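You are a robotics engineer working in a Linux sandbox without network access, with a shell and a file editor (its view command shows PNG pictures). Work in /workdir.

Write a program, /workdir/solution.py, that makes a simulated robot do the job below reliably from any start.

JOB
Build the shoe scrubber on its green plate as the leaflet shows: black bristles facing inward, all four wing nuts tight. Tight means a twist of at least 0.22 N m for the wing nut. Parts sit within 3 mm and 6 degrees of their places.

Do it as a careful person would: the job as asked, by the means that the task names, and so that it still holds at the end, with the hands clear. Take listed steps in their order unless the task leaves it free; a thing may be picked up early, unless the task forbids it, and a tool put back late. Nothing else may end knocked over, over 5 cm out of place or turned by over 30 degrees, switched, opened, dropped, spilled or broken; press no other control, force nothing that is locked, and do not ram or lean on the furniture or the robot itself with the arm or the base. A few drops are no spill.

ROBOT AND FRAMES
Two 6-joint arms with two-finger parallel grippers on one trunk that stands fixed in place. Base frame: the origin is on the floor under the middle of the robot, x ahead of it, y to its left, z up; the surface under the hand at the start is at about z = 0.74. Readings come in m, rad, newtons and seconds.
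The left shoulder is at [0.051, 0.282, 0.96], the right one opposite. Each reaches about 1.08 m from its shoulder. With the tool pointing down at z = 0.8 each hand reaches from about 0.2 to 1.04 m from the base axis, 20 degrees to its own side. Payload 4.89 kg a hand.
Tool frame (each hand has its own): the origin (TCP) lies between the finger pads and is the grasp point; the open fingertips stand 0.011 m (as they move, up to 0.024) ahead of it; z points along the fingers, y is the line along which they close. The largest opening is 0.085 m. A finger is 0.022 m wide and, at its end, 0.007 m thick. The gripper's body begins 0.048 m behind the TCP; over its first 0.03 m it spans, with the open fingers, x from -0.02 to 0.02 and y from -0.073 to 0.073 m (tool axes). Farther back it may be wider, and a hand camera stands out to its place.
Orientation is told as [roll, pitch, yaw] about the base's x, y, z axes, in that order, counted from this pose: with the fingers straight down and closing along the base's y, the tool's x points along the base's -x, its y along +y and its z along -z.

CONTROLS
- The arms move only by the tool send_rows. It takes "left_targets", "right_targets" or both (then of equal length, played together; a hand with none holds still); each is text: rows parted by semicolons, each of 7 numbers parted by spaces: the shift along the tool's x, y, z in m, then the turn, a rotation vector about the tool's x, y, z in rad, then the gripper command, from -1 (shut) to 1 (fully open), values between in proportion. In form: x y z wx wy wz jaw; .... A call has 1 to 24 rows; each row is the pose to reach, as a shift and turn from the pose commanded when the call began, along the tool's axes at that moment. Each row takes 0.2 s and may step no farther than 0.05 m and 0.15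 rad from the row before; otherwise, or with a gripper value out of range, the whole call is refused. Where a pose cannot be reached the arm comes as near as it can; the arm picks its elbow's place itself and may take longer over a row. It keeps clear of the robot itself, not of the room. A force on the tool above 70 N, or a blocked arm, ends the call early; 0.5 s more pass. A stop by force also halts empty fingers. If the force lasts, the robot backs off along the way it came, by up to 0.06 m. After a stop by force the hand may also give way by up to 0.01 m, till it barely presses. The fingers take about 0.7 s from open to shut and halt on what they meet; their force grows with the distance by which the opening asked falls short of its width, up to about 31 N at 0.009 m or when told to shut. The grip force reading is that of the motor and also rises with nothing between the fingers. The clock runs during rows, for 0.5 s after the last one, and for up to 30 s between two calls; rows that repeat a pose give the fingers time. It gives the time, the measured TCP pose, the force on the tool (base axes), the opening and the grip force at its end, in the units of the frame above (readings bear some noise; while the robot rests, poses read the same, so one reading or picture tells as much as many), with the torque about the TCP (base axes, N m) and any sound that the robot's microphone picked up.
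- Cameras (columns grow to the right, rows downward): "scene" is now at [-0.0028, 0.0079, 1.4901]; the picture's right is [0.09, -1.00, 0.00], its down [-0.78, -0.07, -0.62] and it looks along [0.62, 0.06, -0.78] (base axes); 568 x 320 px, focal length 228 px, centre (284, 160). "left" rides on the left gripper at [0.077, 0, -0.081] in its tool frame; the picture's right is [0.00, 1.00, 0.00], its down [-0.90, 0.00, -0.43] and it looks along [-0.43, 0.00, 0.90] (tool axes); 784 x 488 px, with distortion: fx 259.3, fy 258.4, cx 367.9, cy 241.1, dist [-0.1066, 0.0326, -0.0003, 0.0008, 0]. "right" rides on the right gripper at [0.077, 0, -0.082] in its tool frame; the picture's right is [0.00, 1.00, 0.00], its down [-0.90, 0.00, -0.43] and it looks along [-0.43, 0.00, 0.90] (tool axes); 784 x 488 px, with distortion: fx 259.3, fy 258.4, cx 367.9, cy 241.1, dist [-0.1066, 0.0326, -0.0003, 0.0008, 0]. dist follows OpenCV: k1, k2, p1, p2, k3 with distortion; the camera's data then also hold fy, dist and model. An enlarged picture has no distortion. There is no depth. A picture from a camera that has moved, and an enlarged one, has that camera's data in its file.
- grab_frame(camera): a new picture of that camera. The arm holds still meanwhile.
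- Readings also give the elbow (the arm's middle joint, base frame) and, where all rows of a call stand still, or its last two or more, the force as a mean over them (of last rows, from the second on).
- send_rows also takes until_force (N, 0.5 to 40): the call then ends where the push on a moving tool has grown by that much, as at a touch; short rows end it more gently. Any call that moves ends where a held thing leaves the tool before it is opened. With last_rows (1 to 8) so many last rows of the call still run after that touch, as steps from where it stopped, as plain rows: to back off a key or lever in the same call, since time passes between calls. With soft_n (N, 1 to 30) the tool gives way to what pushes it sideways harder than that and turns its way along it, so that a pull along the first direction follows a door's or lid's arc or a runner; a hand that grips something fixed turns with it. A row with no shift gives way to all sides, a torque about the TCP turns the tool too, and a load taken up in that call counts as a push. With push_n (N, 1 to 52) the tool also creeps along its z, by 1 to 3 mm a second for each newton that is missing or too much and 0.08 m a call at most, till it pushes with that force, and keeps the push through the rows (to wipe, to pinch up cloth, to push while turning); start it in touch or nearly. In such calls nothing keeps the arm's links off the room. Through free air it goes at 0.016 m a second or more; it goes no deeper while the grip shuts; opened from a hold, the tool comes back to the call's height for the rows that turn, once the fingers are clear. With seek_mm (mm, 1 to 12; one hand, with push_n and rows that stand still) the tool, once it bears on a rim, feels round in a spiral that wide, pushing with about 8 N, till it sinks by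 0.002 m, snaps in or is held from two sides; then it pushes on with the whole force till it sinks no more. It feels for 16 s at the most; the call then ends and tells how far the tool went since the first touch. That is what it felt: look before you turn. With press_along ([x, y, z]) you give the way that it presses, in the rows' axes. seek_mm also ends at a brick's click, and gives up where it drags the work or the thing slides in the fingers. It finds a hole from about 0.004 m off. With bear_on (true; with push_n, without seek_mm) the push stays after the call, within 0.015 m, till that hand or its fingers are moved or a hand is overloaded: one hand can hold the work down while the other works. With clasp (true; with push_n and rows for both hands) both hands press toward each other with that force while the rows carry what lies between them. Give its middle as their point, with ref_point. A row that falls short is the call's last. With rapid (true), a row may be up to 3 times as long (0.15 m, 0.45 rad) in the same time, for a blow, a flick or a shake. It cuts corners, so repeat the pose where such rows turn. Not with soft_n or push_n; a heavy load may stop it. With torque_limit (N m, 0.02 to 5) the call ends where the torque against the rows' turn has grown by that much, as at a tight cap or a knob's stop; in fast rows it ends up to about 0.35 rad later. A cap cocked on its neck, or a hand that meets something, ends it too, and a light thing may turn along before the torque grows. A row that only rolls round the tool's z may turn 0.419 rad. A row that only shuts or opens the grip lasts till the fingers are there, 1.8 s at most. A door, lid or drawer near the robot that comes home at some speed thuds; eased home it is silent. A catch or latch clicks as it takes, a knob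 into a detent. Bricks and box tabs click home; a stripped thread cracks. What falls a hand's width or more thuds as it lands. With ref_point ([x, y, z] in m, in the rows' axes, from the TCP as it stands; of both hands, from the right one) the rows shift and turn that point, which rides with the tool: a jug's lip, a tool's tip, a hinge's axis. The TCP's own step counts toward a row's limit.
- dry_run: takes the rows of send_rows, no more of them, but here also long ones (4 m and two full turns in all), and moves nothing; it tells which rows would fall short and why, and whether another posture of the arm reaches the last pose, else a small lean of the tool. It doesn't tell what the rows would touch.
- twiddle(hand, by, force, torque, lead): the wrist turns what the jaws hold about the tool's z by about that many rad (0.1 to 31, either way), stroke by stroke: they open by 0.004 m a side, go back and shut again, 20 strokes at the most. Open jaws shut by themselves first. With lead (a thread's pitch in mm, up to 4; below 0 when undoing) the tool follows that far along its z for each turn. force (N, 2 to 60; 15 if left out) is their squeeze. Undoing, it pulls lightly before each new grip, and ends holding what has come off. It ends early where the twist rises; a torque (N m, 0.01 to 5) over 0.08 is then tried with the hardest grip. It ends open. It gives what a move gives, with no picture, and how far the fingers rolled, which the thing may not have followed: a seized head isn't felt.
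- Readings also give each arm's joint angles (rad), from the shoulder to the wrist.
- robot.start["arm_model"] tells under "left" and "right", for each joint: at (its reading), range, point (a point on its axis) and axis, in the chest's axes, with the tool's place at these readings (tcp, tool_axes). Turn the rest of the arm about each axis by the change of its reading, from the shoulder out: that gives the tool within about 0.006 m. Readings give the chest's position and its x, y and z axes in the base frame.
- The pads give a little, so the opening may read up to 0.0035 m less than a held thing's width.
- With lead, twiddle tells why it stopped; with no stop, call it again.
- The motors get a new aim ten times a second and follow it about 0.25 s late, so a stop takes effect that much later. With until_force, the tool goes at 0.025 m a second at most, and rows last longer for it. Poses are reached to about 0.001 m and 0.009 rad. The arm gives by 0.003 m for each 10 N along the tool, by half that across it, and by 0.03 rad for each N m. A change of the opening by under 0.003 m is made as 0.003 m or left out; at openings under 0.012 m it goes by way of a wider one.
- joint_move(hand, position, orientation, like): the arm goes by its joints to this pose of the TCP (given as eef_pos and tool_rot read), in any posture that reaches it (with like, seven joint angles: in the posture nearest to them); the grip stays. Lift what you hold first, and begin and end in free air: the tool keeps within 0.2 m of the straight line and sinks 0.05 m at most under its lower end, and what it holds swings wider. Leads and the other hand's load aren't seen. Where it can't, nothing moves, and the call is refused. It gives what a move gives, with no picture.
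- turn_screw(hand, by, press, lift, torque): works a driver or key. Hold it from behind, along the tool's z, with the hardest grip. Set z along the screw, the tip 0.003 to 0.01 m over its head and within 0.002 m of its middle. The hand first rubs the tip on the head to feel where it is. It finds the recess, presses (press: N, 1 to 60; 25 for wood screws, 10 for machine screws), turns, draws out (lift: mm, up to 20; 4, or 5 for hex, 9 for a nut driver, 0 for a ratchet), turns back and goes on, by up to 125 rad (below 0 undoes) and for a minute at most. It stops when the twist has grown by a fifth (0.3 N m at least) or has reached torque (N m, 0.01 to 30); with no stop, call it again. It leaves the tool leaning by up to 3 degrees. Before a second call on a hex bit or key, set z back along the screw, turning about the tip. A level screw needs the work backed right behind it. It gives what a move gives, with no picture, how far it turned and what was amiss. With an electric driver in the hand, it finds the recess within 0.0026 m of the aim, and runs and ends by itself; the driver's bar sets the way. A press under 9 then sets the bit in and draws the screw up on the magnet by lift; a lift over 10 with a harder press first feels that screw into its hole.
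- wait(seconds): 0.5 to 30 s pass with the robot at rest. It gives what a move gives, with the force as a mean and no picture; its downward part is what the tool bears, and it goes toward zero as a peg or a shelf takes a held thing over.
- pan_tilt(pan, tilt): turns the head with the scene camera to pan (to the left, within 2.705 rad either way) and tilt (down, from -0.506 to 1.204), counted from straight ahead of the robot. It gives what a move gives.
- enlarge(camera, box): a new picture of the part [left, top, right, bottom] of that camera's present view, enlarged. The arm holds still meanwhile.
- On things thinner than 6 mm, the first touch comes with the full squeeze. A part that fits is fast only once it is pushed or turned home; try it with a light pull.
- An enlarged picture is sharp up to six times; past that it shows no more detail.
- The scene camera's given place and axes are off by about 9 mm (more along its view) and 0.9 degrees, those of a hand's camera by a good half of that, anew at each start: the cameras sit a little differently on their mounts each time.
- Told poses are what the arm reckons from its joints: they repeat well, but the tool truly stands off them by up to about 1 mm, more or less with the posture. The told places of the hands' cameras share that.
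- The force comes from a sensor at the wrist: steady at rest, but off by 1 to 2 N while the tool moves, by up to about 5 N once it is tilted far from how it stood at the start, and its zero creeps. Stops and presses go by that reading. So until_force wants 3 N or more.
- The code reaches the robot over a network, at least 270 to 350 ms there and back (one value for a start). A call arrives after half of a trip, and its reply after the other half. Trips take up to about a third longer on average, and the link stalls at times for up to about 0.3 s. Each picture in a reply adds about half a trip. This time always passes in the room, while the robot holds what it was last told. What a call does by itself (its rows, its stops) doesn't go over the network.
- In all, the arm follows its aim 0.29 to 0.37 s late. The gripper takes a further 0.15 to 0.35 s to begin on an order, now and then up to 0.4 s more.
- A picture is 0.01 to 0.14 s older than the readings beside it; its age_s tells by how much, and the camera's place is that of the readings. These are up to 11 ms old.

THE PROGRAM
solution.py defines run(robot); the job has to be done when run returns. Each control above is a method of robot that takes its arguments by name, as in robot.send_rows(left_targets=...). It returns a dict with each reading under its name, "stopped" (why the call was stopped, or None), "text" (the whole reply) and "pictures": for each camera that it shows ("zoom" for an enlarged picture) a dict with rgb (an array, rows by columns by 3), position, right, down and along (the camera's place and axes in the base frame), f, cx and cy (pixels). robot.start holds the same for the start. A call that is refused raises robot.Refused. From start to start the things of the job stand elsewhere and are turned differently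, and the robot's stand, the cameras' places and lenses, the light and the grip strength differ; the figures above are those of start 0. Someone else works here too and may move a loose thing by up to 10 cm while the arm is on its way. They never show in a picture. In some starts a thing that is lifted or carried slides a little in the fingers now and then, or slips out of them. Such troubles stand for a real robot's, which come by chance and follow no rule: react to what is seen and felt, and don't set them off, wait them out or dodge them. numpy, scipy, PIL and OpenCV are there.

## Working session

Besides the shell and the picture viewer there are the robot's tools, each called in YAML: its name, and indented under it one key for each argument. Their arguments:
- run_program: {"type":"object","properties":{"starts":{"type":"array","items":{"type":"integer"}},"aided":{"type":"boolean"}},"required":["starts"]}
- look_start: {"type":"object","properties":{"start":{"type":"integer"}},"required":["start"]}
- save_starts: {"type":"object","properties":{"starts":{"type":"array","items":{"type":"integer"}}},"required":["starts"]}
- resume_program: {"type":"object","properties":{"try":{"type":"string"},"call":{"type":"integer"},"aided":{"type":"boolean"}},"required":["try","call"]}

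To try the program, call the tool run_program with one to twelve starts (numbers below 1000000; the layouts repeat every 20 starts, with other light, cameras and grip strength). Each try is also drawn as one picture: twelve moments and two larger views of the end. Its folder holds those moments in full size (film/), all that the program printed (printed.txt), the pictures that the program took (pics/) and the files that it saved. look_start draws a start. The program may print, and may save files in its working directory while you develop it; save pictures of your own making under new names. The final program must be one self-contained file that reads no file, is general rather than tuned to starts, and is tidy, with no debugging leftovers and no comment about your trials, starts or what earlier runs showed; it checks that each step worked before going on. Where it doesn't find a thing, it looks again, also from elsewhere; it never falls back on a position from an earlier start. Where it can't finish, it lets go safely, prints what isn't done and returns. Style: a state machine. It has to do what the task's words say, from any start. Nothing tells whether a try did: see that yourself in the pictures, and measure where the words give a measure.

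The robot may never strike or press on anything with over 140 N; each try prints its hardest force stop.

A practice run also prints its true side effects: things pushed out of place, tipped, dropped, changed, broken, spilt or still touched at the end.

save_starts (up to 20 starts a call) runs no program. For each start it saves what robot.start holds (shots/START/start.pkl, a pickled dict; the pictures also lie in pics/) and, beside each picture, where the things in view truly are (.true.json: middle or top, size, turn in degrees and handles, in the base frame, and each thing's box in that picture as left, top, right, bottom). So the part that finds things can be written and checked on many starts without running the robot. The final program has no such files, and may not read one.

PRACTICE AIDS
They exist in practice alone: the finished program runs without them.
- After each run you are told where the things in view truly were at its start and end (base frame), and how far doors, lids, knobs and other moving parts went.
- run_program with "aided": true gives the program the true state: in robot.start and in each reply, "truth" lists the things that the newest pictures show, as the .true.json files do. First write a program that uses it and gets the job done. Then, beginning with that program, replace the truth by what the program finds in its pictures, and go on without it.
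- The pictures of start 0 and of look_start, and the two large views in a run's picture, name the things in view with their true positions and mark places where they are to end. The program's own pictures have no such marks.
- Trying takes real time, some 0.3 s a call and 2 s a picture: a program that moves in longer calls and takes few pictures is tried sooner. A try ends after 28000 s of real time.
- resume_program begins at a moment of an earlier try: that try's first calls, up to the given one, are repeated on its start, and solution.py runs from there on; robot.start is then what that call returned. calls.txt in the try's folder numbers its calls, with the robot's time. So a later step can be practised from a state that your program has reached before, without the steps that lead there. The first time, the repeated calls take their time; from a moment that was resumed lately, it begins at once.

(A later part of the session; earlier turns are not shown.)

View /workdir/pics/a.png

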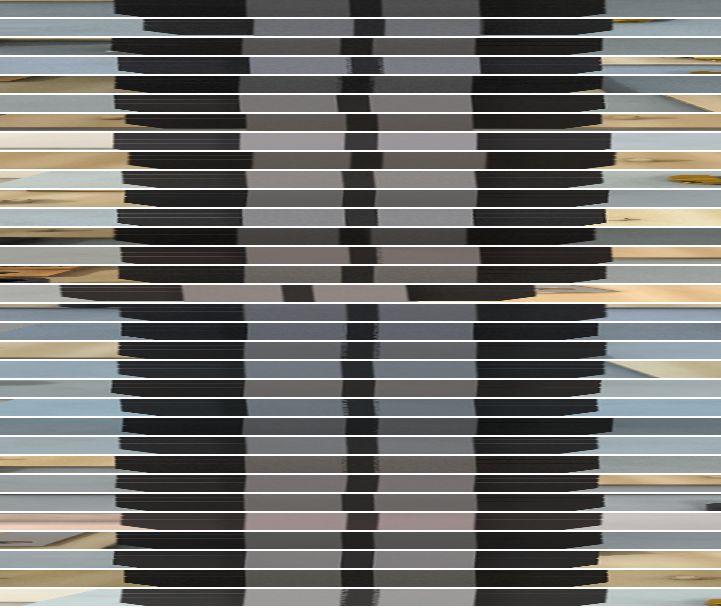

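```bash
cd /workdir; wc -l dev/p*.py; cat build.sh; cat dev/p1_shapes.py
```

```text
  260 dev/p1_shapes.py
  359 dev/p2_vision.py
  240 dev/p2b_find.py
  165 dev/p3_arm.py
  157 dev/p4_plan.py
  169 dev/p4b_bench.py
  516 dev/p5_job.py
 1866 total
#!/bin/bash
# build.sh [final | dev [STOP dict] [resume pickle]]
cd /workdir/dev
cat p1_shapes.py p2_vision.py p2b_find.py p3_arm.py p4_plan.py p4b_bench.py p5_job.py > ../solution.py
if [ "$1" != final ]; then
  echo "STOP = dict($2); RESUME = '$3'" >> ../solution.py; cat dbg.py >> ../solution.py
  [ -n "$4" ] && cat $4 >> ../solution.py
fi
python -m py_compile ../solution.py
"""Builds the shoe scrubber: red brushes, scraper bars, sleeves, side brushes, wing nuts.

Poses are 4 x 4 matrices in the base frame, lengths are metres (shapes are drawn in mm).
"""
from contextlib import suppress
from functools import cached_property, lru_cache

import cv2
import numpy as np
from scipy.optimize import least_squares
from scipy.spatial.transform import Rotation

MM = 0.001
PI = np.pi
X, Y, Z = np.eye(3)
TABLE = 0.74


class Trouble(Exception):
    """A step did not go as planned; the state machine decides what to do about it."""


# ---------------------------------------------------------------- poses

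def frame(rotation=np.eye(3), place=(0, 0, 0)):
    pose = np.eye(4)
    pose[:3, :3], pose[:3, 3] = rotation, place
    return pose


def shift(*place):
    return frame(place=np.ravel(place))


def turn(vector):
    return frame(Rotation.from_rotvec(vector).as_matrix())


def apply(pose, points):
    return np.asarray(points) @ pose[:3, :3].T + pose[:3, 3]


def inverse(pose):
    return np.linalg.inv(pose)


def twist(pose):
    """Shift and rotation vector of a pose, as six numbers."""
    return np.r_[pose[:3, 3], Rotation.from_matrix(pose[:3, :3]).as_rotvec()]


def untwist(six):
    return shift(six[:3]) @ turn(six[3:])


def gap(a, b):
    """Distance and angle between two poses."""
    six = twist(inverse(a) @ b)
    return np.linalg.norm(six[:3]), np.linalg.norm(six[3:])


def about(point, vector):
    """A turn about an axis through the point."""
    return shift(point) @ turn(vector) @ shift(-np.asarray(point))


def unit(v):
    return v / np.maximum(np.linalg.norm(v, axis=-1, keepdims=True), 1e-12)


def grid(*axes):
    return np.stack(np.meshgrid(*axes, indexing='ij'), -1).reshape(-1, len(axes))


DOWN = frame(np.diag([-1.0, 1.0, -1.0]))


# ---------------------------------------------------------------- shapes

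class Prism:
    """A convex outline (mm, anticlockwise) drawn out from z0 to z1."""

    def __init__(self, outline, z0, z1, colour=None, pose=np.eye(4), smooth=False, sharpness=1.0):
        self.outline = np.array(outline, float) * MM
        self.z0, self.z1, self.pose = z0 * MM, z1 * MM, pose
        self.colour, self.smooth, self.sharpness = colour, smooth, sharpness
        count = len(self.outline)
        low, high = (np.c_[self.outline, np.full(count, z)] for z in (self.z0, self.z1))
        self.low, self.high = apply(pose, low), apply(pose, high)
        sides = np.cross(unit(np.roll(low, -1, 0) - low), Z)
        self.normals = np.vstack([sides, -Z, Z]) @ pose[:3, :3].T
        self.offsets = np.sum(self.normals * np.vstack([self.low, self.low[0], self.high[0]]), 1)

    def edges(self, step):
        """Rows of point, tangent, both faces' normals, smooth flag and weight."""
        rows, count = [], len(self.outline)
        for i in range(count):
            j = (i + 1) % count
            for a, b, face, smooth in ((self.low[i], self.low[j], count, False),
                                       (self.high[i], self.high[j], count + 1, False),
                                       (self.low[j], self.high[j], j, self.smooth)):
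                n = max(1, round(np.linalg.norm(b - a) / step))
                for k in range(n):
                    rows.append(np.r_[a + (b - a) * (k + 0.5) / n, unit(b - a), self.normals[i],
                                      self.normals[face], smooth, self.sharpness])
        return np.array(rows)

    def faces(self, step):
        """Rows of point and normal, spread over the surface."""
        rows, count = [], len(self.outline)

        def spread(a, b):
            n = max(1, round(np.max(np.abs(b - a)) / step))
            return a + np.multiply.outer((np.arange(n) + 0.5) / n, b - a)
        for i in range(count):
            for p in spread(self.outline[i], self.outline[(i + 1) % count]):
                rows += [np.r_[apply(self.pose, np.r_[p, z]), self.normals[i]]
                         for z in spread(self.z0, self.z1)]
        for p in grid(*map(spread, self.outline.min(0), self.outline.max(0))):
            for z, face in ((self.z0, count), (self.z1, count + 1)):
                point = apply(self.pose, np.r_[p, z])
                if np.all(self.normals @ point - self.offsets < 1e-6):
                    rows.append(np.r_[point, self.normals[face]])
        return np.array(rows)

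    def span(self, origins, ways, shrink=0.0):
        """Where the lines origin + t * way enter and leave the prism."""
        rate = ways @ self.normals.T
        rate = np.where(np.abs(rate) < 1e-9, 1e-9, rate)
        t = (self.offsets - shrink - origins @ self.normals.T) / rate
        return np.where(rate < 0, t, -np.inf).max(1), np.where(rate > 0, t, np.inf).min(1)


def box(x0, x1, y0, y1, z0, z1, colour=None, **more):
    return Prism([(x0, y0), (x1, y0), (x1, y1), (x0, y1)], z0, z1, colour, **more)


def rod(x, y, radius, z0, z1, colour=None, sides=24, **more):
    angles = np.arange(sides) * 2 * PI / sides
    radius = radius * 2 / (1 + np.cos(PI / sides))
    outline = np.c_[x + radius * np.cos(angles), y + radius * np.sin(angles)]
    return Prism(outline, z0, z1, colour, smooth=True, **more)


def ring(x, y, z, radius, facing=1, weight=1.0, count=20):
    """Edge rows of a circle (mm) that lies in a face, such as a hole's rim."""
    angles = (np.arange(count) + 0.5) * 2 * PI / count
    out = np.c_[np.cos(angles), np.sin(angles), np.zeros(count)]
    tail = np.tile(np.r_[facing * Z, facing * Z, 0, weight], (count, 1))
    return np.c_[(np.array([x, y, z]) + radius * out) * MM, np.cross(Z, out), tail]


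class Shape:
    """A rigid thing made of prisms, with sample points on its edges and faces."""

    def __init__(self, prisms, rings=(), step=4 * MM):
        self.prisms = prisms
        self.corners = np.vstack([np.vstack([p.low, p.high]) for p in prisms])
        self.middle = (self.corners.min(0) + self.corners.max(0)) / 2
        self.radius = np.linalg.norm(self.corners - self.middle, axis=1).max()
        edges = np.vstack([p.edges(step) for p in prisms])
        a, b, c = (self.contains(edges[:, :3] + 0.1 * MM * (i * edges[:, 6:9] + j * edges[:, 9:12]))
                   for i, j in ((1, 1), (1, -1), (-1, 1)))
        self.edges = np.vstack([edges[(a == (b | c)) & ~(b & c) | (edges[:, 12] > 0)], *rings])
        faces = [p.faces(1.5 * step) for p in prisms]
        self.faces = np.vstack(faces)
        self.colours = np.concatenate([[p.colour] * len(f) for p, f in zip(prisms, faces)])

    def contains(self, points, margin=0.0):
        return np.any([np.all(points @ p.normals.T - p.offsets < margin, 1) for p in self.prisms], 0)

    def hides(self, points, eye):
        """Which points this shape hides from the eye (all in the shape's frame)."""
        hidden = np.zeros(len(points), bool)
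        ways = unit(eye - points)
        near = np.linalg.norm(np.cross(self.middle - points, ways), axis=1) < self.radius
        if near.any():
            points, ways = points[near], ways[near]
            reach = np.linalg.norm(eye - points, axis=1)
            for prism in self.prisms:
                enter, leave = prism.span(points, ways, 0.15 * MM)
                hidden[near] |= (enter < leave) & (leave > 0) & (enter < reach)
        return hidden


UPRIGHT = turn(X * PI / 2)      # makes a prism's outline stand in the x-z plane
ACROSS = frame(np.array([Y, Z, X]).T)      # the same for the y-z plane
STUDS = [(x, y) for x in (-93, 93) for y in (-83, 83)]
PINS = [(x, y) for x in (0, -50, 50) for y in (-83, 83)]
PLATE_TOP, PIN_TOP, COLLAR_TOP, STUD_TOP = 10, 17, 18, 98
WING = [(6.3, 3.0), (11.5, 4.5), (19.2, 12.3), (19.2, 18.5), (17, 21.4), (11.5, 20.7), (6.3, 11.5)]


def plate_outline():
    arc = np.linspace(0, PI / 2, 5)
    return [(sx * 110 + 10 * np.cos(a + k * PI / 2), sy * 98 + 10 * np.sin(a + k * PI / 2))
            for k, (sx, sy) in enumerate(((1, 1), (-1, 1), (-1, -1), (1, -1))) for a in arc]


SHAPES = {
    'plate': Shape(
        [Prism(plate_outline(), 0, PLATE_TOP, 'green', smooth=True, sharpness=0.3)]
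        + [rod(x, y, 11, PLATE_TOP, COLLAR_TOP, 'green', 16, sharpness=0.3) for x, y in STUDS]
        + [rod(x, y, 4, COLLAR_TOP, STUD_TOP - 2.5, 'steel', 16, sharpness=0.6) for x, y in STUDS]
        + [rod(x, y, 4, PLATE_TOP, PIN_TOP - 2, 'steel', 12, sharpness=0.1) for x, y in PINS],
        [ring(x, y, STUD_TOP, 3) for x, y in STUDS] + [ring(x, y, PIN_TOP, 2.8) for x, y in PINS],
        step=8 * MM),
    'tray': Shape(
        [box(-140, 140, -125, 125, 0, 9, 'board')]
        + [rod(-110, y, 3.5, 9, 21, 'board', 8, sharpness=0.1) for y in (-93, -31, 31, 93)], step=8 * MM),
    'red brush': Shape(
        [box(-71, 71, -16, 16, 0, 20, 'wood', sharpness=0.6), box(-96, -71, -16, 16, 0, 7, 'wood'),
         box(71, 96, -16, 16, 0, 7, 'wood'), box(-66, 66, -13, 13, 20, 40, 'red', sharpness=0.05)],
        [ring(x, 0, z, 4.5, facing) for x in (-83, 83) for z, facing in ((7, 1), (0, -1))]),
    'scraper bar': Shape(
        [box(-106, 106, -10, 10, 0, 4, 'steel'), box(-45, 45, -2, 2, 4, 34, 'steel')],
        [ring(x, 0, z, 4.6, facing) for x in (-93, 93) for z, facing in ((4, 1), (0, -1))]),
    'sleeve': Shape(
        [rod(0, 0, 9.4, 0, 30, 'black', 32)],
        [ring(0, 0, z, 4.6, facing, 0.7) for z, facing in ((30, 1), (0, -1))], step=2 * MM),
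    'side brush': Shape(
        [box(-100, 100, -13, 13, 0, 30, 'wood'), box(-65, 65, 13, 40, 4, 26, 'black', sharpness=0.05)],
        [ring(x, 0, z, 4.6, facing) for x in (-83, 83) for z, facing in ((30, 1), (0, -1))]),
    'wing nut': Shape(
        [rod(0, 0, 7.7, 0, 11.5, 'brass', 32)]
        + [Prism(WING, -1.7, 1.7, 'brass', turn(Z * a) @ UPRIGHT) for a in (0, PI)],
        [ring(0, 0, z, 4.6, facing, 0.5) for z, facing in ((11.5, 1), (0, -1))], step=1.5 * MM),
}


def fingertip(width):
    """How far the fingertips stand ahead of the TCP at this opening."""
    return np.sqrt(0.0575 ** 2 - (width / 2 - 0.0055) ** 2) - 0.033


@lru_cache(maxsize=None)
def gripper(opening):
    """Prisms of the fingers and of the rest of the hand at this opening (whole mm)."""
    half, tip = opening / 2, fingertip(opening * MM) / MM
    pad = [(-11, tip - 37.5), (11, tip - 37.5), (11, tip - 3), (8, tip), (-8, tip), (-11, tip - 3)]
    elbow = (66 + half / 10, -60 - 0.7 * half)
    link = [(half, tip - 39), (min(half, 10), -75), (elbow[0], elbow[1] - 8), elbow,
            (half + 33, tip - 43), (half + 14, tip - 37)]
    link = cv2.convexHull(np.float32(link))[:, 0]
    fingers, hand = [], []
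    for side in (np.eye(4), turn(Z * PI)):
        fingers.append(Prism(pad, -half - 7, -half, pose=side @ UPRIGHT))
        fingers.append(box(-7, 7, half + 7, half + 14, tip - 38, tip - 6, pose=side))
        hand.append(Prism(link, -17, 17, pose=side @ ACROSS))
    camera = [(65, -93), (75, -115), (100, -103), (90, -81)]
    hand += [box(-20, 20, -36, 36, -100, -47), rod(0, 0, 39, -200, -99, sides=12),
             box(-54, -30, -15, 15, -119, -81), Prism(camera, -14, 14, pose=UPRIGHT)]
    return fingers, hand


@lru_cache(maxsize=None)
def gripper_outline(opening):
    """The part of the hand that stands in its own camera's picture."""
    fingers, hand = gripper(opening)
    return Shape(fingers + hand[:3], step=0.1)
```

```bash
cd /workdir; cat dev/p2_vision.py
```

```text
# ---------------------------------------------------------------- pictures

# Bounds of log(red / green), log(blue / green) and log(green), each counted from the table's.
COLOURS = {
    'brass': ((0.05, 0.55), (-3.0, -0.6), (-2.0, 1.0)),
    'wood': ((0.24, 0.48), (-0.6, -0.28), (-1.7, 0.5)),
    'red': ((0.3, 1.5), (-0.45, 0.1), (-3.5, -0.7)),
    'black': ((-0.11, 0.2), (-0.24, 0.15), (-3.5, -0.6)),
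    'board': ((0.1, 0.24), (-0.38, -0.13), (-0.9, 0.7)),
    'green': ((-1.0, -0.12), (-0.5, -0.1), (-1.6, 0.3)),
    'steel': ((-0.3, 0.16), (-0.23, 0.08), (-1.1, 1.0)),
    'paper': ((0.035, 0.17), (-0.17, 0.0), (0.1, 1.2)),
    'table': ((-0.06, 0.035), (-0.035, 0.06), (-0.9, 0.5)),
}


def told_pose(picture):
    u, _, v = np.linalg.svd(np.array([picture['right'], picture['down'], picture['along']]).T)
    return frame(u @ v, picture['position'])


class Camera:
    """A camera with what calibration finds: fix mends its mount, bias the frame that its place is told in."""

    def __init__(self, robot, name):
        self.robot, self.name = robot, name
        self.lens = robot.start['pictures'][name]
        self.fix, self.bias = np.eye(4), np.eye(4)
        self.table_colour = None

    def pixels(self, pose, points):
        """Where points lie in the camera's plain, distorted picture."""
        local = apply(inverse(pose), points)
        flat = local[:, :2] / np.maximum(local[:, 2:], 0.02)
        squared = np.minimum(np.sum(flat ** 2, 1, keepdims=True), 4)
        k1, k2 = self.lens.get('dist', (0, 0))[:2]
        flat = flat * (1 + k1 * squared + k2 * squared ** 2)
        return flat * (self.lens['f'], self.lens.get('fy', self.lens['f'])) + (self.lens['cx'], self.lens['cy'])

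    def enlarge(self, pose, points, margin):
        size = np.array(self.lens['rgb'].shape[1::-1], float)
        padded = (np.reshape(points, (-1, 1, 3)) + margin * np.vstack([np.eye(3), -np.eye(3)])).reshape(-1, 3)
        pixels = np.clip(self.pixels(pose @ self.fix, padded), 0, size)
        low, high = pixels.min(0), pixels.max(0)
        half = size / 2 * max(np.max((high - low) / size), 1 / 6)
        middle = np.clip((low + high) / 2, half, size - half)
        area = [int(round(v)) for v in (*(middle - half), *(middle + half))]
        return Shot(self.robot.enlarge(camera=self.name, box=area)['pictures']['zoom'], self)

    def learn_table(self, shot, plate):
        """Takes the table's colour from the bare stretch in front of the plate."""
        pixels = shot.project(plate[:3, 3] + grid(np.linspace(-0.27, -0.16, 20), np.linspace(-0.12, 0.12, 30), [0]))
        if shot.holds(pixels).sum() < 50:
            raise Trouble('the table in front of the plate is out of view')
        self.table_colour = np.median(sample(shot.rgb, pixels[None, shot.holds(pixels)])[0], 0)


class Shot:
    """An undistorted picture with the pose of its camera."""

    def __init__(self, picture, camera):
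        self.rgb = np.float32(picture['rgb'])
        self.size = np.array(self.rgb.shape[1::-1])
        self.camera, self.told = camera, told_pose(picture)
        self.f, self.centre = picture['f'], np.array([picture['cx'], picture['cy']]) - 0.5
        self.screens = []

    @property
    def pose(self):
        return self.camera.bias @ self.told @ self.camera.fix

    def project(self, points):
        pose = self.pose
        local = (points - pose[:3, 3]) @ pose[:3, :3]
        return self.f * local[..., :2] / np.maximum(local[..., 2:], 1e-3) + self.centre

    def on_level(self, pixels, z):
        """The points at height z that these pixels show."""
        pose = self.pose
        rays = np.c_[(pixels - self.centre) / self.f, np.ones(len(pixels))] @ pose[:3, :3].T
        return pose[:3, 3] + rays * ((z - pose[2, 3]) / np.minimum(rays[:, 2:], -1e-3))

    def pixel_size(self, point):
        return np.linalg.norm(point - self.told[:3, 3], axis=-1) / self.f

    @property
    def table_pixel(self):
        return (self.told[2, 3] - TABLE) / self.f

    @cached_property
    def tones(self):
        return np.log(cv2.GaussianBlur(self.rgb, (0, 0), 0.8) + 20)

    @cached_property
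    def grain(self):
        """The least step in tone that counts as an edge."""
        steps = np.linalg.norm(self.tones[::3, 2:] - self.tones[::3, :-2], axis=2)
        return max(0.04, 3.5 * np.median(steps))

    @cached_property
    def masks(self):
        """For each material, where the picture has its colour."""
        red, green, blue = np.log((cv2.GaussianBlur(self.rgb, (0, 0), 1.0) + 8)
                                  / (self.camera.table_colour + 8)).transpose(2, 0, 1)
        hues = np.dstack([red - green, blue - green, green])
        table = cv2.inRange(hues, *np.transpose(COLOURS['table'])) > 0
        if table.mean() > 0.05:
            hues[..., 2] -= np.percentile(green[table], 70)
        masks = {name: cv2.inRange(hues, *np.transpose(bounds)) // 255 for name, bounds in COLOURS.items()}
        near_brass = cv2.distanceTransform(1 - masks['brass'], cv2.DIST_L2, 3) < 0.01 / self.table_pixel
        masks['brass'] |= near_brass & ((self.rgb[..., :2].min(2) > 238) | (hues[..., 1] < -0.5))
        return masks

    @cached_property
    def ridges(self):
        """For eight directions, how near each pixel is to an edge that faces that way."""
        dx, dy = (np.int16(250 * cv2.Sobel(self.tones, cv2.CV_32F, *order)) for order in ((1, 0), (0, 1)))
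        edges = cv2.Canny(dx, dy, 350 * self.grain, 700 * self.grain, L2gradient=True) > 0
        dx, dy = np.float32(dx), np.float32(dy)
        facing = np.arctan2(np.sum(2 * dx * dy, 2), np.sum(dx ** 2 - dy ** 2, 2))
        slack = max(2.0, 1.2 * MM / self.table_pixel)
        away = [cv2.distanceTransform(np.uint8(~edges | (np.cos(facing - k * PI / 4) < 0.75)), cv2.DIST_L2, 3)
                for k in range(8)]
        return np.float16(np.exp(-np.square(np.minimum(away, 50) / slack)))

    def holds(self, pixels, border=3):
        return np.all((pixels >= border) & (pixels < self.size - 1 - border), -1)

    def sees(self, points, screens=()):
        """Which points are in the picture and not behind the hand or the given things."""
        seen = self.holds(self.project(points))
        for shape, pose in (*self.screens, *screens):
            back = inverse(pose)
            seen[seen] = ~shape.hides(apply(back, points[seen]), apply(back, self.pose[:3, 3]))
        return seen


def sample(image, pixels):
    pixels = np.float32(pixels)
    return cv2.remap(image, pixels[..., 0], pixels[..., 1], cv2.INTER_LINEAR, borderMode=cv2.BORDER_REPLICATE)


def green_patch(shot, z):
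    """Middle, sides and turn of the largest green area, taken to lie at height z."""
    red, green, blue = cv2.GaussianBlur(shot.rgb, (0, 0), 1.5).transpose(2, 0, 1) + 4
    mask = np.uint8((green > 1.25 * red) & (green > 1.08 * blue))
    outlines = cv2.findContours(cv2.morphologyEx(mask, cv2.MORPH_OPEN, np.ones((3, 3))),
                                cv2.RETR_EXTERNAL, cv2.CHAIN_APPROX_NONE)[0]
    if not outlines:
        return None
    points = shot.on_level(max(outlines, key=cv2.contourArea)[:, 0], z)
    middle, sides, angle = cv2.minAreaRect(np.float32(points[:, :2]))
    return np.array(middle), np.array(sides), np.radians(angle)


def disc_response(shot, centre, radius, reach, step):
    """How much like a bright level disc the places round the centre look."""
    count = round((reach + 2 * radius) / step)
    axis = np.arange(-count, count + 1) * step
    points = centre + np.stack([*np.meshgrid(axis, axis), np.zeros((len(axis),) * 2)], -1)
    patch = sample(shot.rgb[..., 0], shot.project(points))
    inner = axis[np.abs(axis) < 1.7 * radius]
    depth = radius - np.hypot(*np.meshgrid(inner, inner))
    kernel = depth * np.exp(-(depth / max(0.0005, 2 * step)) ** 2)
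    kernel = np.where(kernel > 0, kernel / kernel[kernel > 0].sum(), -kernel / kernel[kernel < 0].sum())
    keep = np.abs(axis) <= reach
    return cv2.filter2D(patch, -1, np.float32(kernel))[keep][:, keep], points[keep][:, keep] - centre


MARKS = np.array([(x, y, PIN_TOP) for x, y in PINS] + [(x, y, STUD_TOP) for x, y in STUDS]) * MM
SEAM = np.array([0.01, 0, 0.004])       # between the shut fingers, on the camera's side (tool frame)
MARK_RADII = [2.8 * MM] * len(PINS) + [3 * MM] * len(STUDS)


def find_marks(shot, plate, reach):
    """Pixels of the tops of pins and studs, as (index, pixel, contrast)."""
    marks = apply(plate, MARKS)
    seen = np.flatnonzero(shot.sees(marks))
    if reach > 0.003:
        seen = seen[seen < len(PINS)]
        if len(seen) < 4:
            return []
        answers = [disc_response(shot, marks[k], MARK_RADII[k], reach, 0.0005) for k in seen]
        total = sum(cv2.dilate(np.sqrt(np.maximum(r, 0)), np.ones((7, 7))) for r, _ in answers)
        total = cv2.blur(total, (7, 7))
        marks = marks + answers[0][1].reshape(-1, 3)[total.argmax()]
    found = []
    for k in seen:
        response, offsets = disc_response(shot, marks[k], MARK_RADII[k], min(reach, 0.003), 0.0001)
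        found.append((k, shot.project(marks[k] + offsets.reshape(-1, 3)[response.argmax()]), response.max()))
    return found


def rough_plate(shot):
    """The plate's pose in one picture of an uncalibrated camera; its pins tell which way it lies."""
    patch = green_patch(shot, TABLE + PLATE_TOP * MM)
    if not patch:
        raise Trouble('the plate is not under the hand')
    poses = [shift(*patch[0], TABLE) @ turn((patch[2] + yaw) * Z) for yaw in (0, PI / 2)]
    return max(poses, key=lambda pose: sum(contrast for _, _, contrast in find_marks(shot, pose, 0.02)))


def find_seam(shot, tool):
    """The pixel between the shut fingers, found where their picture mirrors itself best."""
    step, reach = 0.05 * MM, 180
    points = SEAM + grid([0], np.arange(-2 * reach, 2 * reach + 1) * step, np.linspace(-0.008, 0.008, 17))
    slope = np.diff(sample(shot.tones, shot.project(apply(tool, points)).reshape(-1, 17, 2)).mean((1, 2)))
    windows = np.lib.stride_tricks.sliding_window_view(slope, 2 * reach)
    match = -np.sum(windows * windows[:, ::-1], 1)
    return shot.project(apply(tool, SEAM + (match.argmax() - reach) * step * Y))


def calibrate(camera, shots, plate, fingers, tool):
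    """Finds the camera's true place from views of the plate and one of the shut fingers, taken at the pose tool.

    Returns the plate's pose and the misfit.
    """
    start, six, misfit = plate, twist(camera.fix), np.inf
    guess = np.zeros(4)

    def plate_at(v):
        return shift(v[:3]) @ start @ turn(v[3] * Z)
    for reach in (0.02, 0.002, 0.001):
        found = [find_marks(shot, plate, reach) for shot in shots]
        if min(map(len, found)) < 4:
            return plate, np.inf
        seam = find_seam(fingers, tool)

        def residuals(v):
            camera.fix = untwist(v[:6])
            marks, errors = apply(plate_at(v[6:]), MARKS), [v[:3] / 0.05, v[3:6] / 0.1]
            errors.append([(fingers.project(apply(tool, SEAM)) - seam)[0] * (reach < 0.01)])
            for shot, hits in zip(shots, found):
                points = marks[[k for k, _, _ in hits]]
                scale = np.linalg.norm(points - shot.told[:3, 3], axis=1, keepdims=True) / shot.f / MM
                errors.append(((shot.project(points) - [pixel for _, pixel, _ in hits]) * scale).ravel())
            return np.concatenate(errors)
        result = least_squares(residuals, np.r_[six, guess], loss='soft_l1', f_scale=0.3, x_scale=MM)
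        six, guess = result.x[:6], result.x[6:]
        plate, misfit = plate_at(guess), np.percentile(np.abs(residuals(result.x)[6:]), 80) * MM
    return plate, misfit


# ---------------------------------------------------------------- fitting shapes to pictures

def outline(shape, pose, shot, screens=()):
    """The edge points of a shape that a picture shows, their normals in it, weights, and which run lengthwise."""
    eye, edges = apply(inverse(pose), shot.pose[:3, 3]), shape.edges
    view = unit(eye - edges[:, :3])
    a, b = np.sum(view * edges[:, 6:9], 1), np.sum(view * edges[:, 9:12], 1)
    keep = np.where(edges[:, 12] > 0, a * b < 0, np.maximum(a, b) > 0.03)
    keep[keep] = shot.sees(apply(pose, edges[keep, :3]), screens)
    keep[keep] = ~shape.hides(edges[keep, :3], eye)
    edges, crease = edges[keep], (np.minimum(a, b) > 0)[keep]
    points = apply(pose, edges[:, :3])
    along = shot.project(points + 0.1 * MM * edges[:, 3:6] @ pose[:3, :3].T) - shot.project(points)
    length = np.linalg.norm(along, axis=1) * shot.pixel_size(points) / (0.1 * MM)
    weights = edges[:, 13] * np.minimum(length, 1) * np.where(crease, 0.6, 1)
    return points, unit(along[:, ::-1] * (1, -1)), weights, np.abs(edges[:, 3]) > 0.99


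def nearest_edges(shot, points, normals, reach):
    """How far (m) along the normals the likeliest edges lie, and how clear they are (0 to 1)."""
    size = shot.pixel_size(points)
    spread = np.maximum(reach / size, 1.0)[:, None]
    steps = np.linspace(-2.5, 2.5, int(np.clip(10 * np.median(spread), 11, 61)) | 1)
    line = shot.project(points)[:, None] + (spread * steps)[..., None] * normals[:, None]
    across, beside = normals[:, None], normals[:, None, ::-1] * (1.2, -1.2)
    slope = np.linalg.norm(sum(sample(shot.tones, line + across + k * beside)
                               - sample(shot.tones, line - across + k * beside) for k in (-1, 0, 1)), axis=2) / 3
    left, middle, right = slope[:, :-2], slope[:, 1:-1], slope[:, 2:]
    clear = (middle >= left) * (middle > right) * np.clip(middle / shot.grain - 0.5, 0, None)
    rows = np.arange(len(points))
    best = np.argmax(np.minimum(clear, 12) ** 0.5 * np.exp(-steps[1:-1] ** 2 / 2), 1)
    left, middle, right = left[rows, best], middle[rows, best], right[rows, best]
    fine = np.clip((right - left) / np.maximum(4 * middle - 2 * left - 2 * right, 1e-6), -0.5, 0.5)
    return (steps[best + 1] + fine * (steps[1] - steps[0])) * spread[:, 0] * size, np.minimum(clear[rows, best], 1)


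def fit(shape, pose, shots, doubt, axes=None, screens=(), reaches=(2.5, 2, 1.5, 1, 0.7, 0.5, 0.4)):
    """Moves a shape till its edges lie on those in the pictures, which may disagree a little.

    doubt gives the six expected errors of the pose along and about the axes (level ones if left out).
    Returns the pose and the share of the visible edges that the pictures bear out.
    """
    axes = shift(apply(pose, shape.middle)) if axes is None else axes
    local, back, share = inverse(axes) @ pose, inverse(axes), 0.0
    slack = [0.002 * np.linalg.norm(axes[:3, 3] - shot.told[:3, 3]) * (len(shots) > 1) + 1e-6 for shot in shots]
    prior = np.diag(1 / np.square(np.r_[doubt, np.repeat(slack, 3)]))
    state = np.zeros(len(prior))
    for reach in np.array(reaches) * MM:
        normal, pull, met, shown = prior.copy(), -prior @ state, np.zeros(2), np.zeros(2)
        for k, shot in enumerate(shots):
            own = np.r_[0:6, 6 + 3 * k:9 + 3 * k]
            points, normals, weights, lengthwise = outline(shape, shift(state[own[6:]]) @ pose, shot, screens)
            if len(points) < 5:
                continue
            errors, clear = nearest_edges(shot, points, normals, reach)
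            ways, rays, along = normals @ shot.pose[:3, :2].T, points - shot.pose[:3, 3], shot.pose[:3, 2]
            ways = unit(ways - np.outer(np.sum(ways * rays, 1) / (rays @ along), along))
            turned = ways @ axes[:3, :3]
            rates = np.c_[turned, np.cross(apply(back, points) - state[:3], turned), ways]
            noise = np.maximum(reach, 0.8 * shot.pixel_size(points))
            trust = weights * clear / (1 + (errors / noise) ** 2) ** 2 / noise ** 2 / 4
            normal[np.ix_(own, own)] += rates.T @ (rates * trust[:, None])
            pull[own] += rates.T @ (errors * trust)
            met += np.bincount(lengthwise, weights * clear * (np.abs(errors) < 1.8 * noise), 2)
            shown += np.bincount(lengthwise, weights, 2)
        state += np.linalg.solve(normal, pull)
        pose = axes @ untwist(state[:6]) @ local
        share = min(met.sum() / (shown.sum() + 1), met[0] / (shown[0] + 1) + 0.1)
    return pose, share


def surface(shape, pose, shot, screens=()):
    """The points of a shape's faces that a picture shows, with their materials."""
    eye, faces = apply(inverse(pose), shot.pose[:3, 3]), shape.faces
    keep = np.sum(unit(eye - faces[:, :3]) * faces[:, 3:], 1) > 0.3
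    keep[keep] = ~shape.hides(faces[keep, :3], eye)
    keep[keep] = shot.sees(apply(pose, faces[keep, :3]), screens)
    return apply(pose, faces[keep, :3]), shape.colours[keep]


def look_up(shot, image, points, *layer):
    """The image's values where the points appear; nothing outside the picture."""
    pixels = shot.project(points)
    columns, rows = np.moveaxis(np.clip(pixels + 0.5, 0, shot.size - 1).astype(int), -1, 0)
    return image[(*layer, rows, columns)] * shot.holds(pixels, 0)


def likeness(shape, pose, shots, screens=()):
    """The share of a shape's visible surface that has the right colour, and the number of points tried."""
    right = tried = 0
    for shot in shots:
        points, colours = surface(shape, pose, shot, screens)
        right += sum(look_up(shot, shot.masks[name], points[colours == name]).sum() for name in set(colours))
        tried += len(points)
    return right / max(tried, 1), tried


def search(shape, poses, shifts, shot, count):
    """The best few of the poses, each at its best shift, by edges and colours in one picture."""
    found = []
    for pose in poses:
        points, normals, weights, _ = outline(shape, pose, shot)
        faces, colours = surface(shape, pose, shot)
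        if weights.sum() < 10 or len(faces) < 5:
            continue
        some = np.searchsorted(np.cumsum(weights), (np.arange(110) + 0.5) / 110 * weights.sum())
        facing = np.round(np.arctan2(normals[some, 1], normals[some, 0]) * 8 / PI).astype(int) % 8
        score = look_up(shot, shot.ridges, points[some] + shifts[:, None], facing).mean(1, np.float32)
        faces, colours = faces[::len(faces) // 50 + 1], colours[::len(faces) // 50 + 1]
        tint = sum(look_up(shot, shot.masks[name], faces[colours == name] + shifts[:, None]).sum(1)
                   for name in set(colours)) / len(faces)
        score *= tint
        found.append((score.max(), shift(shifts[score.argmax()]) @ pose))
    return sorted(found, key=lambda pair: -pair[0])[:count]
```

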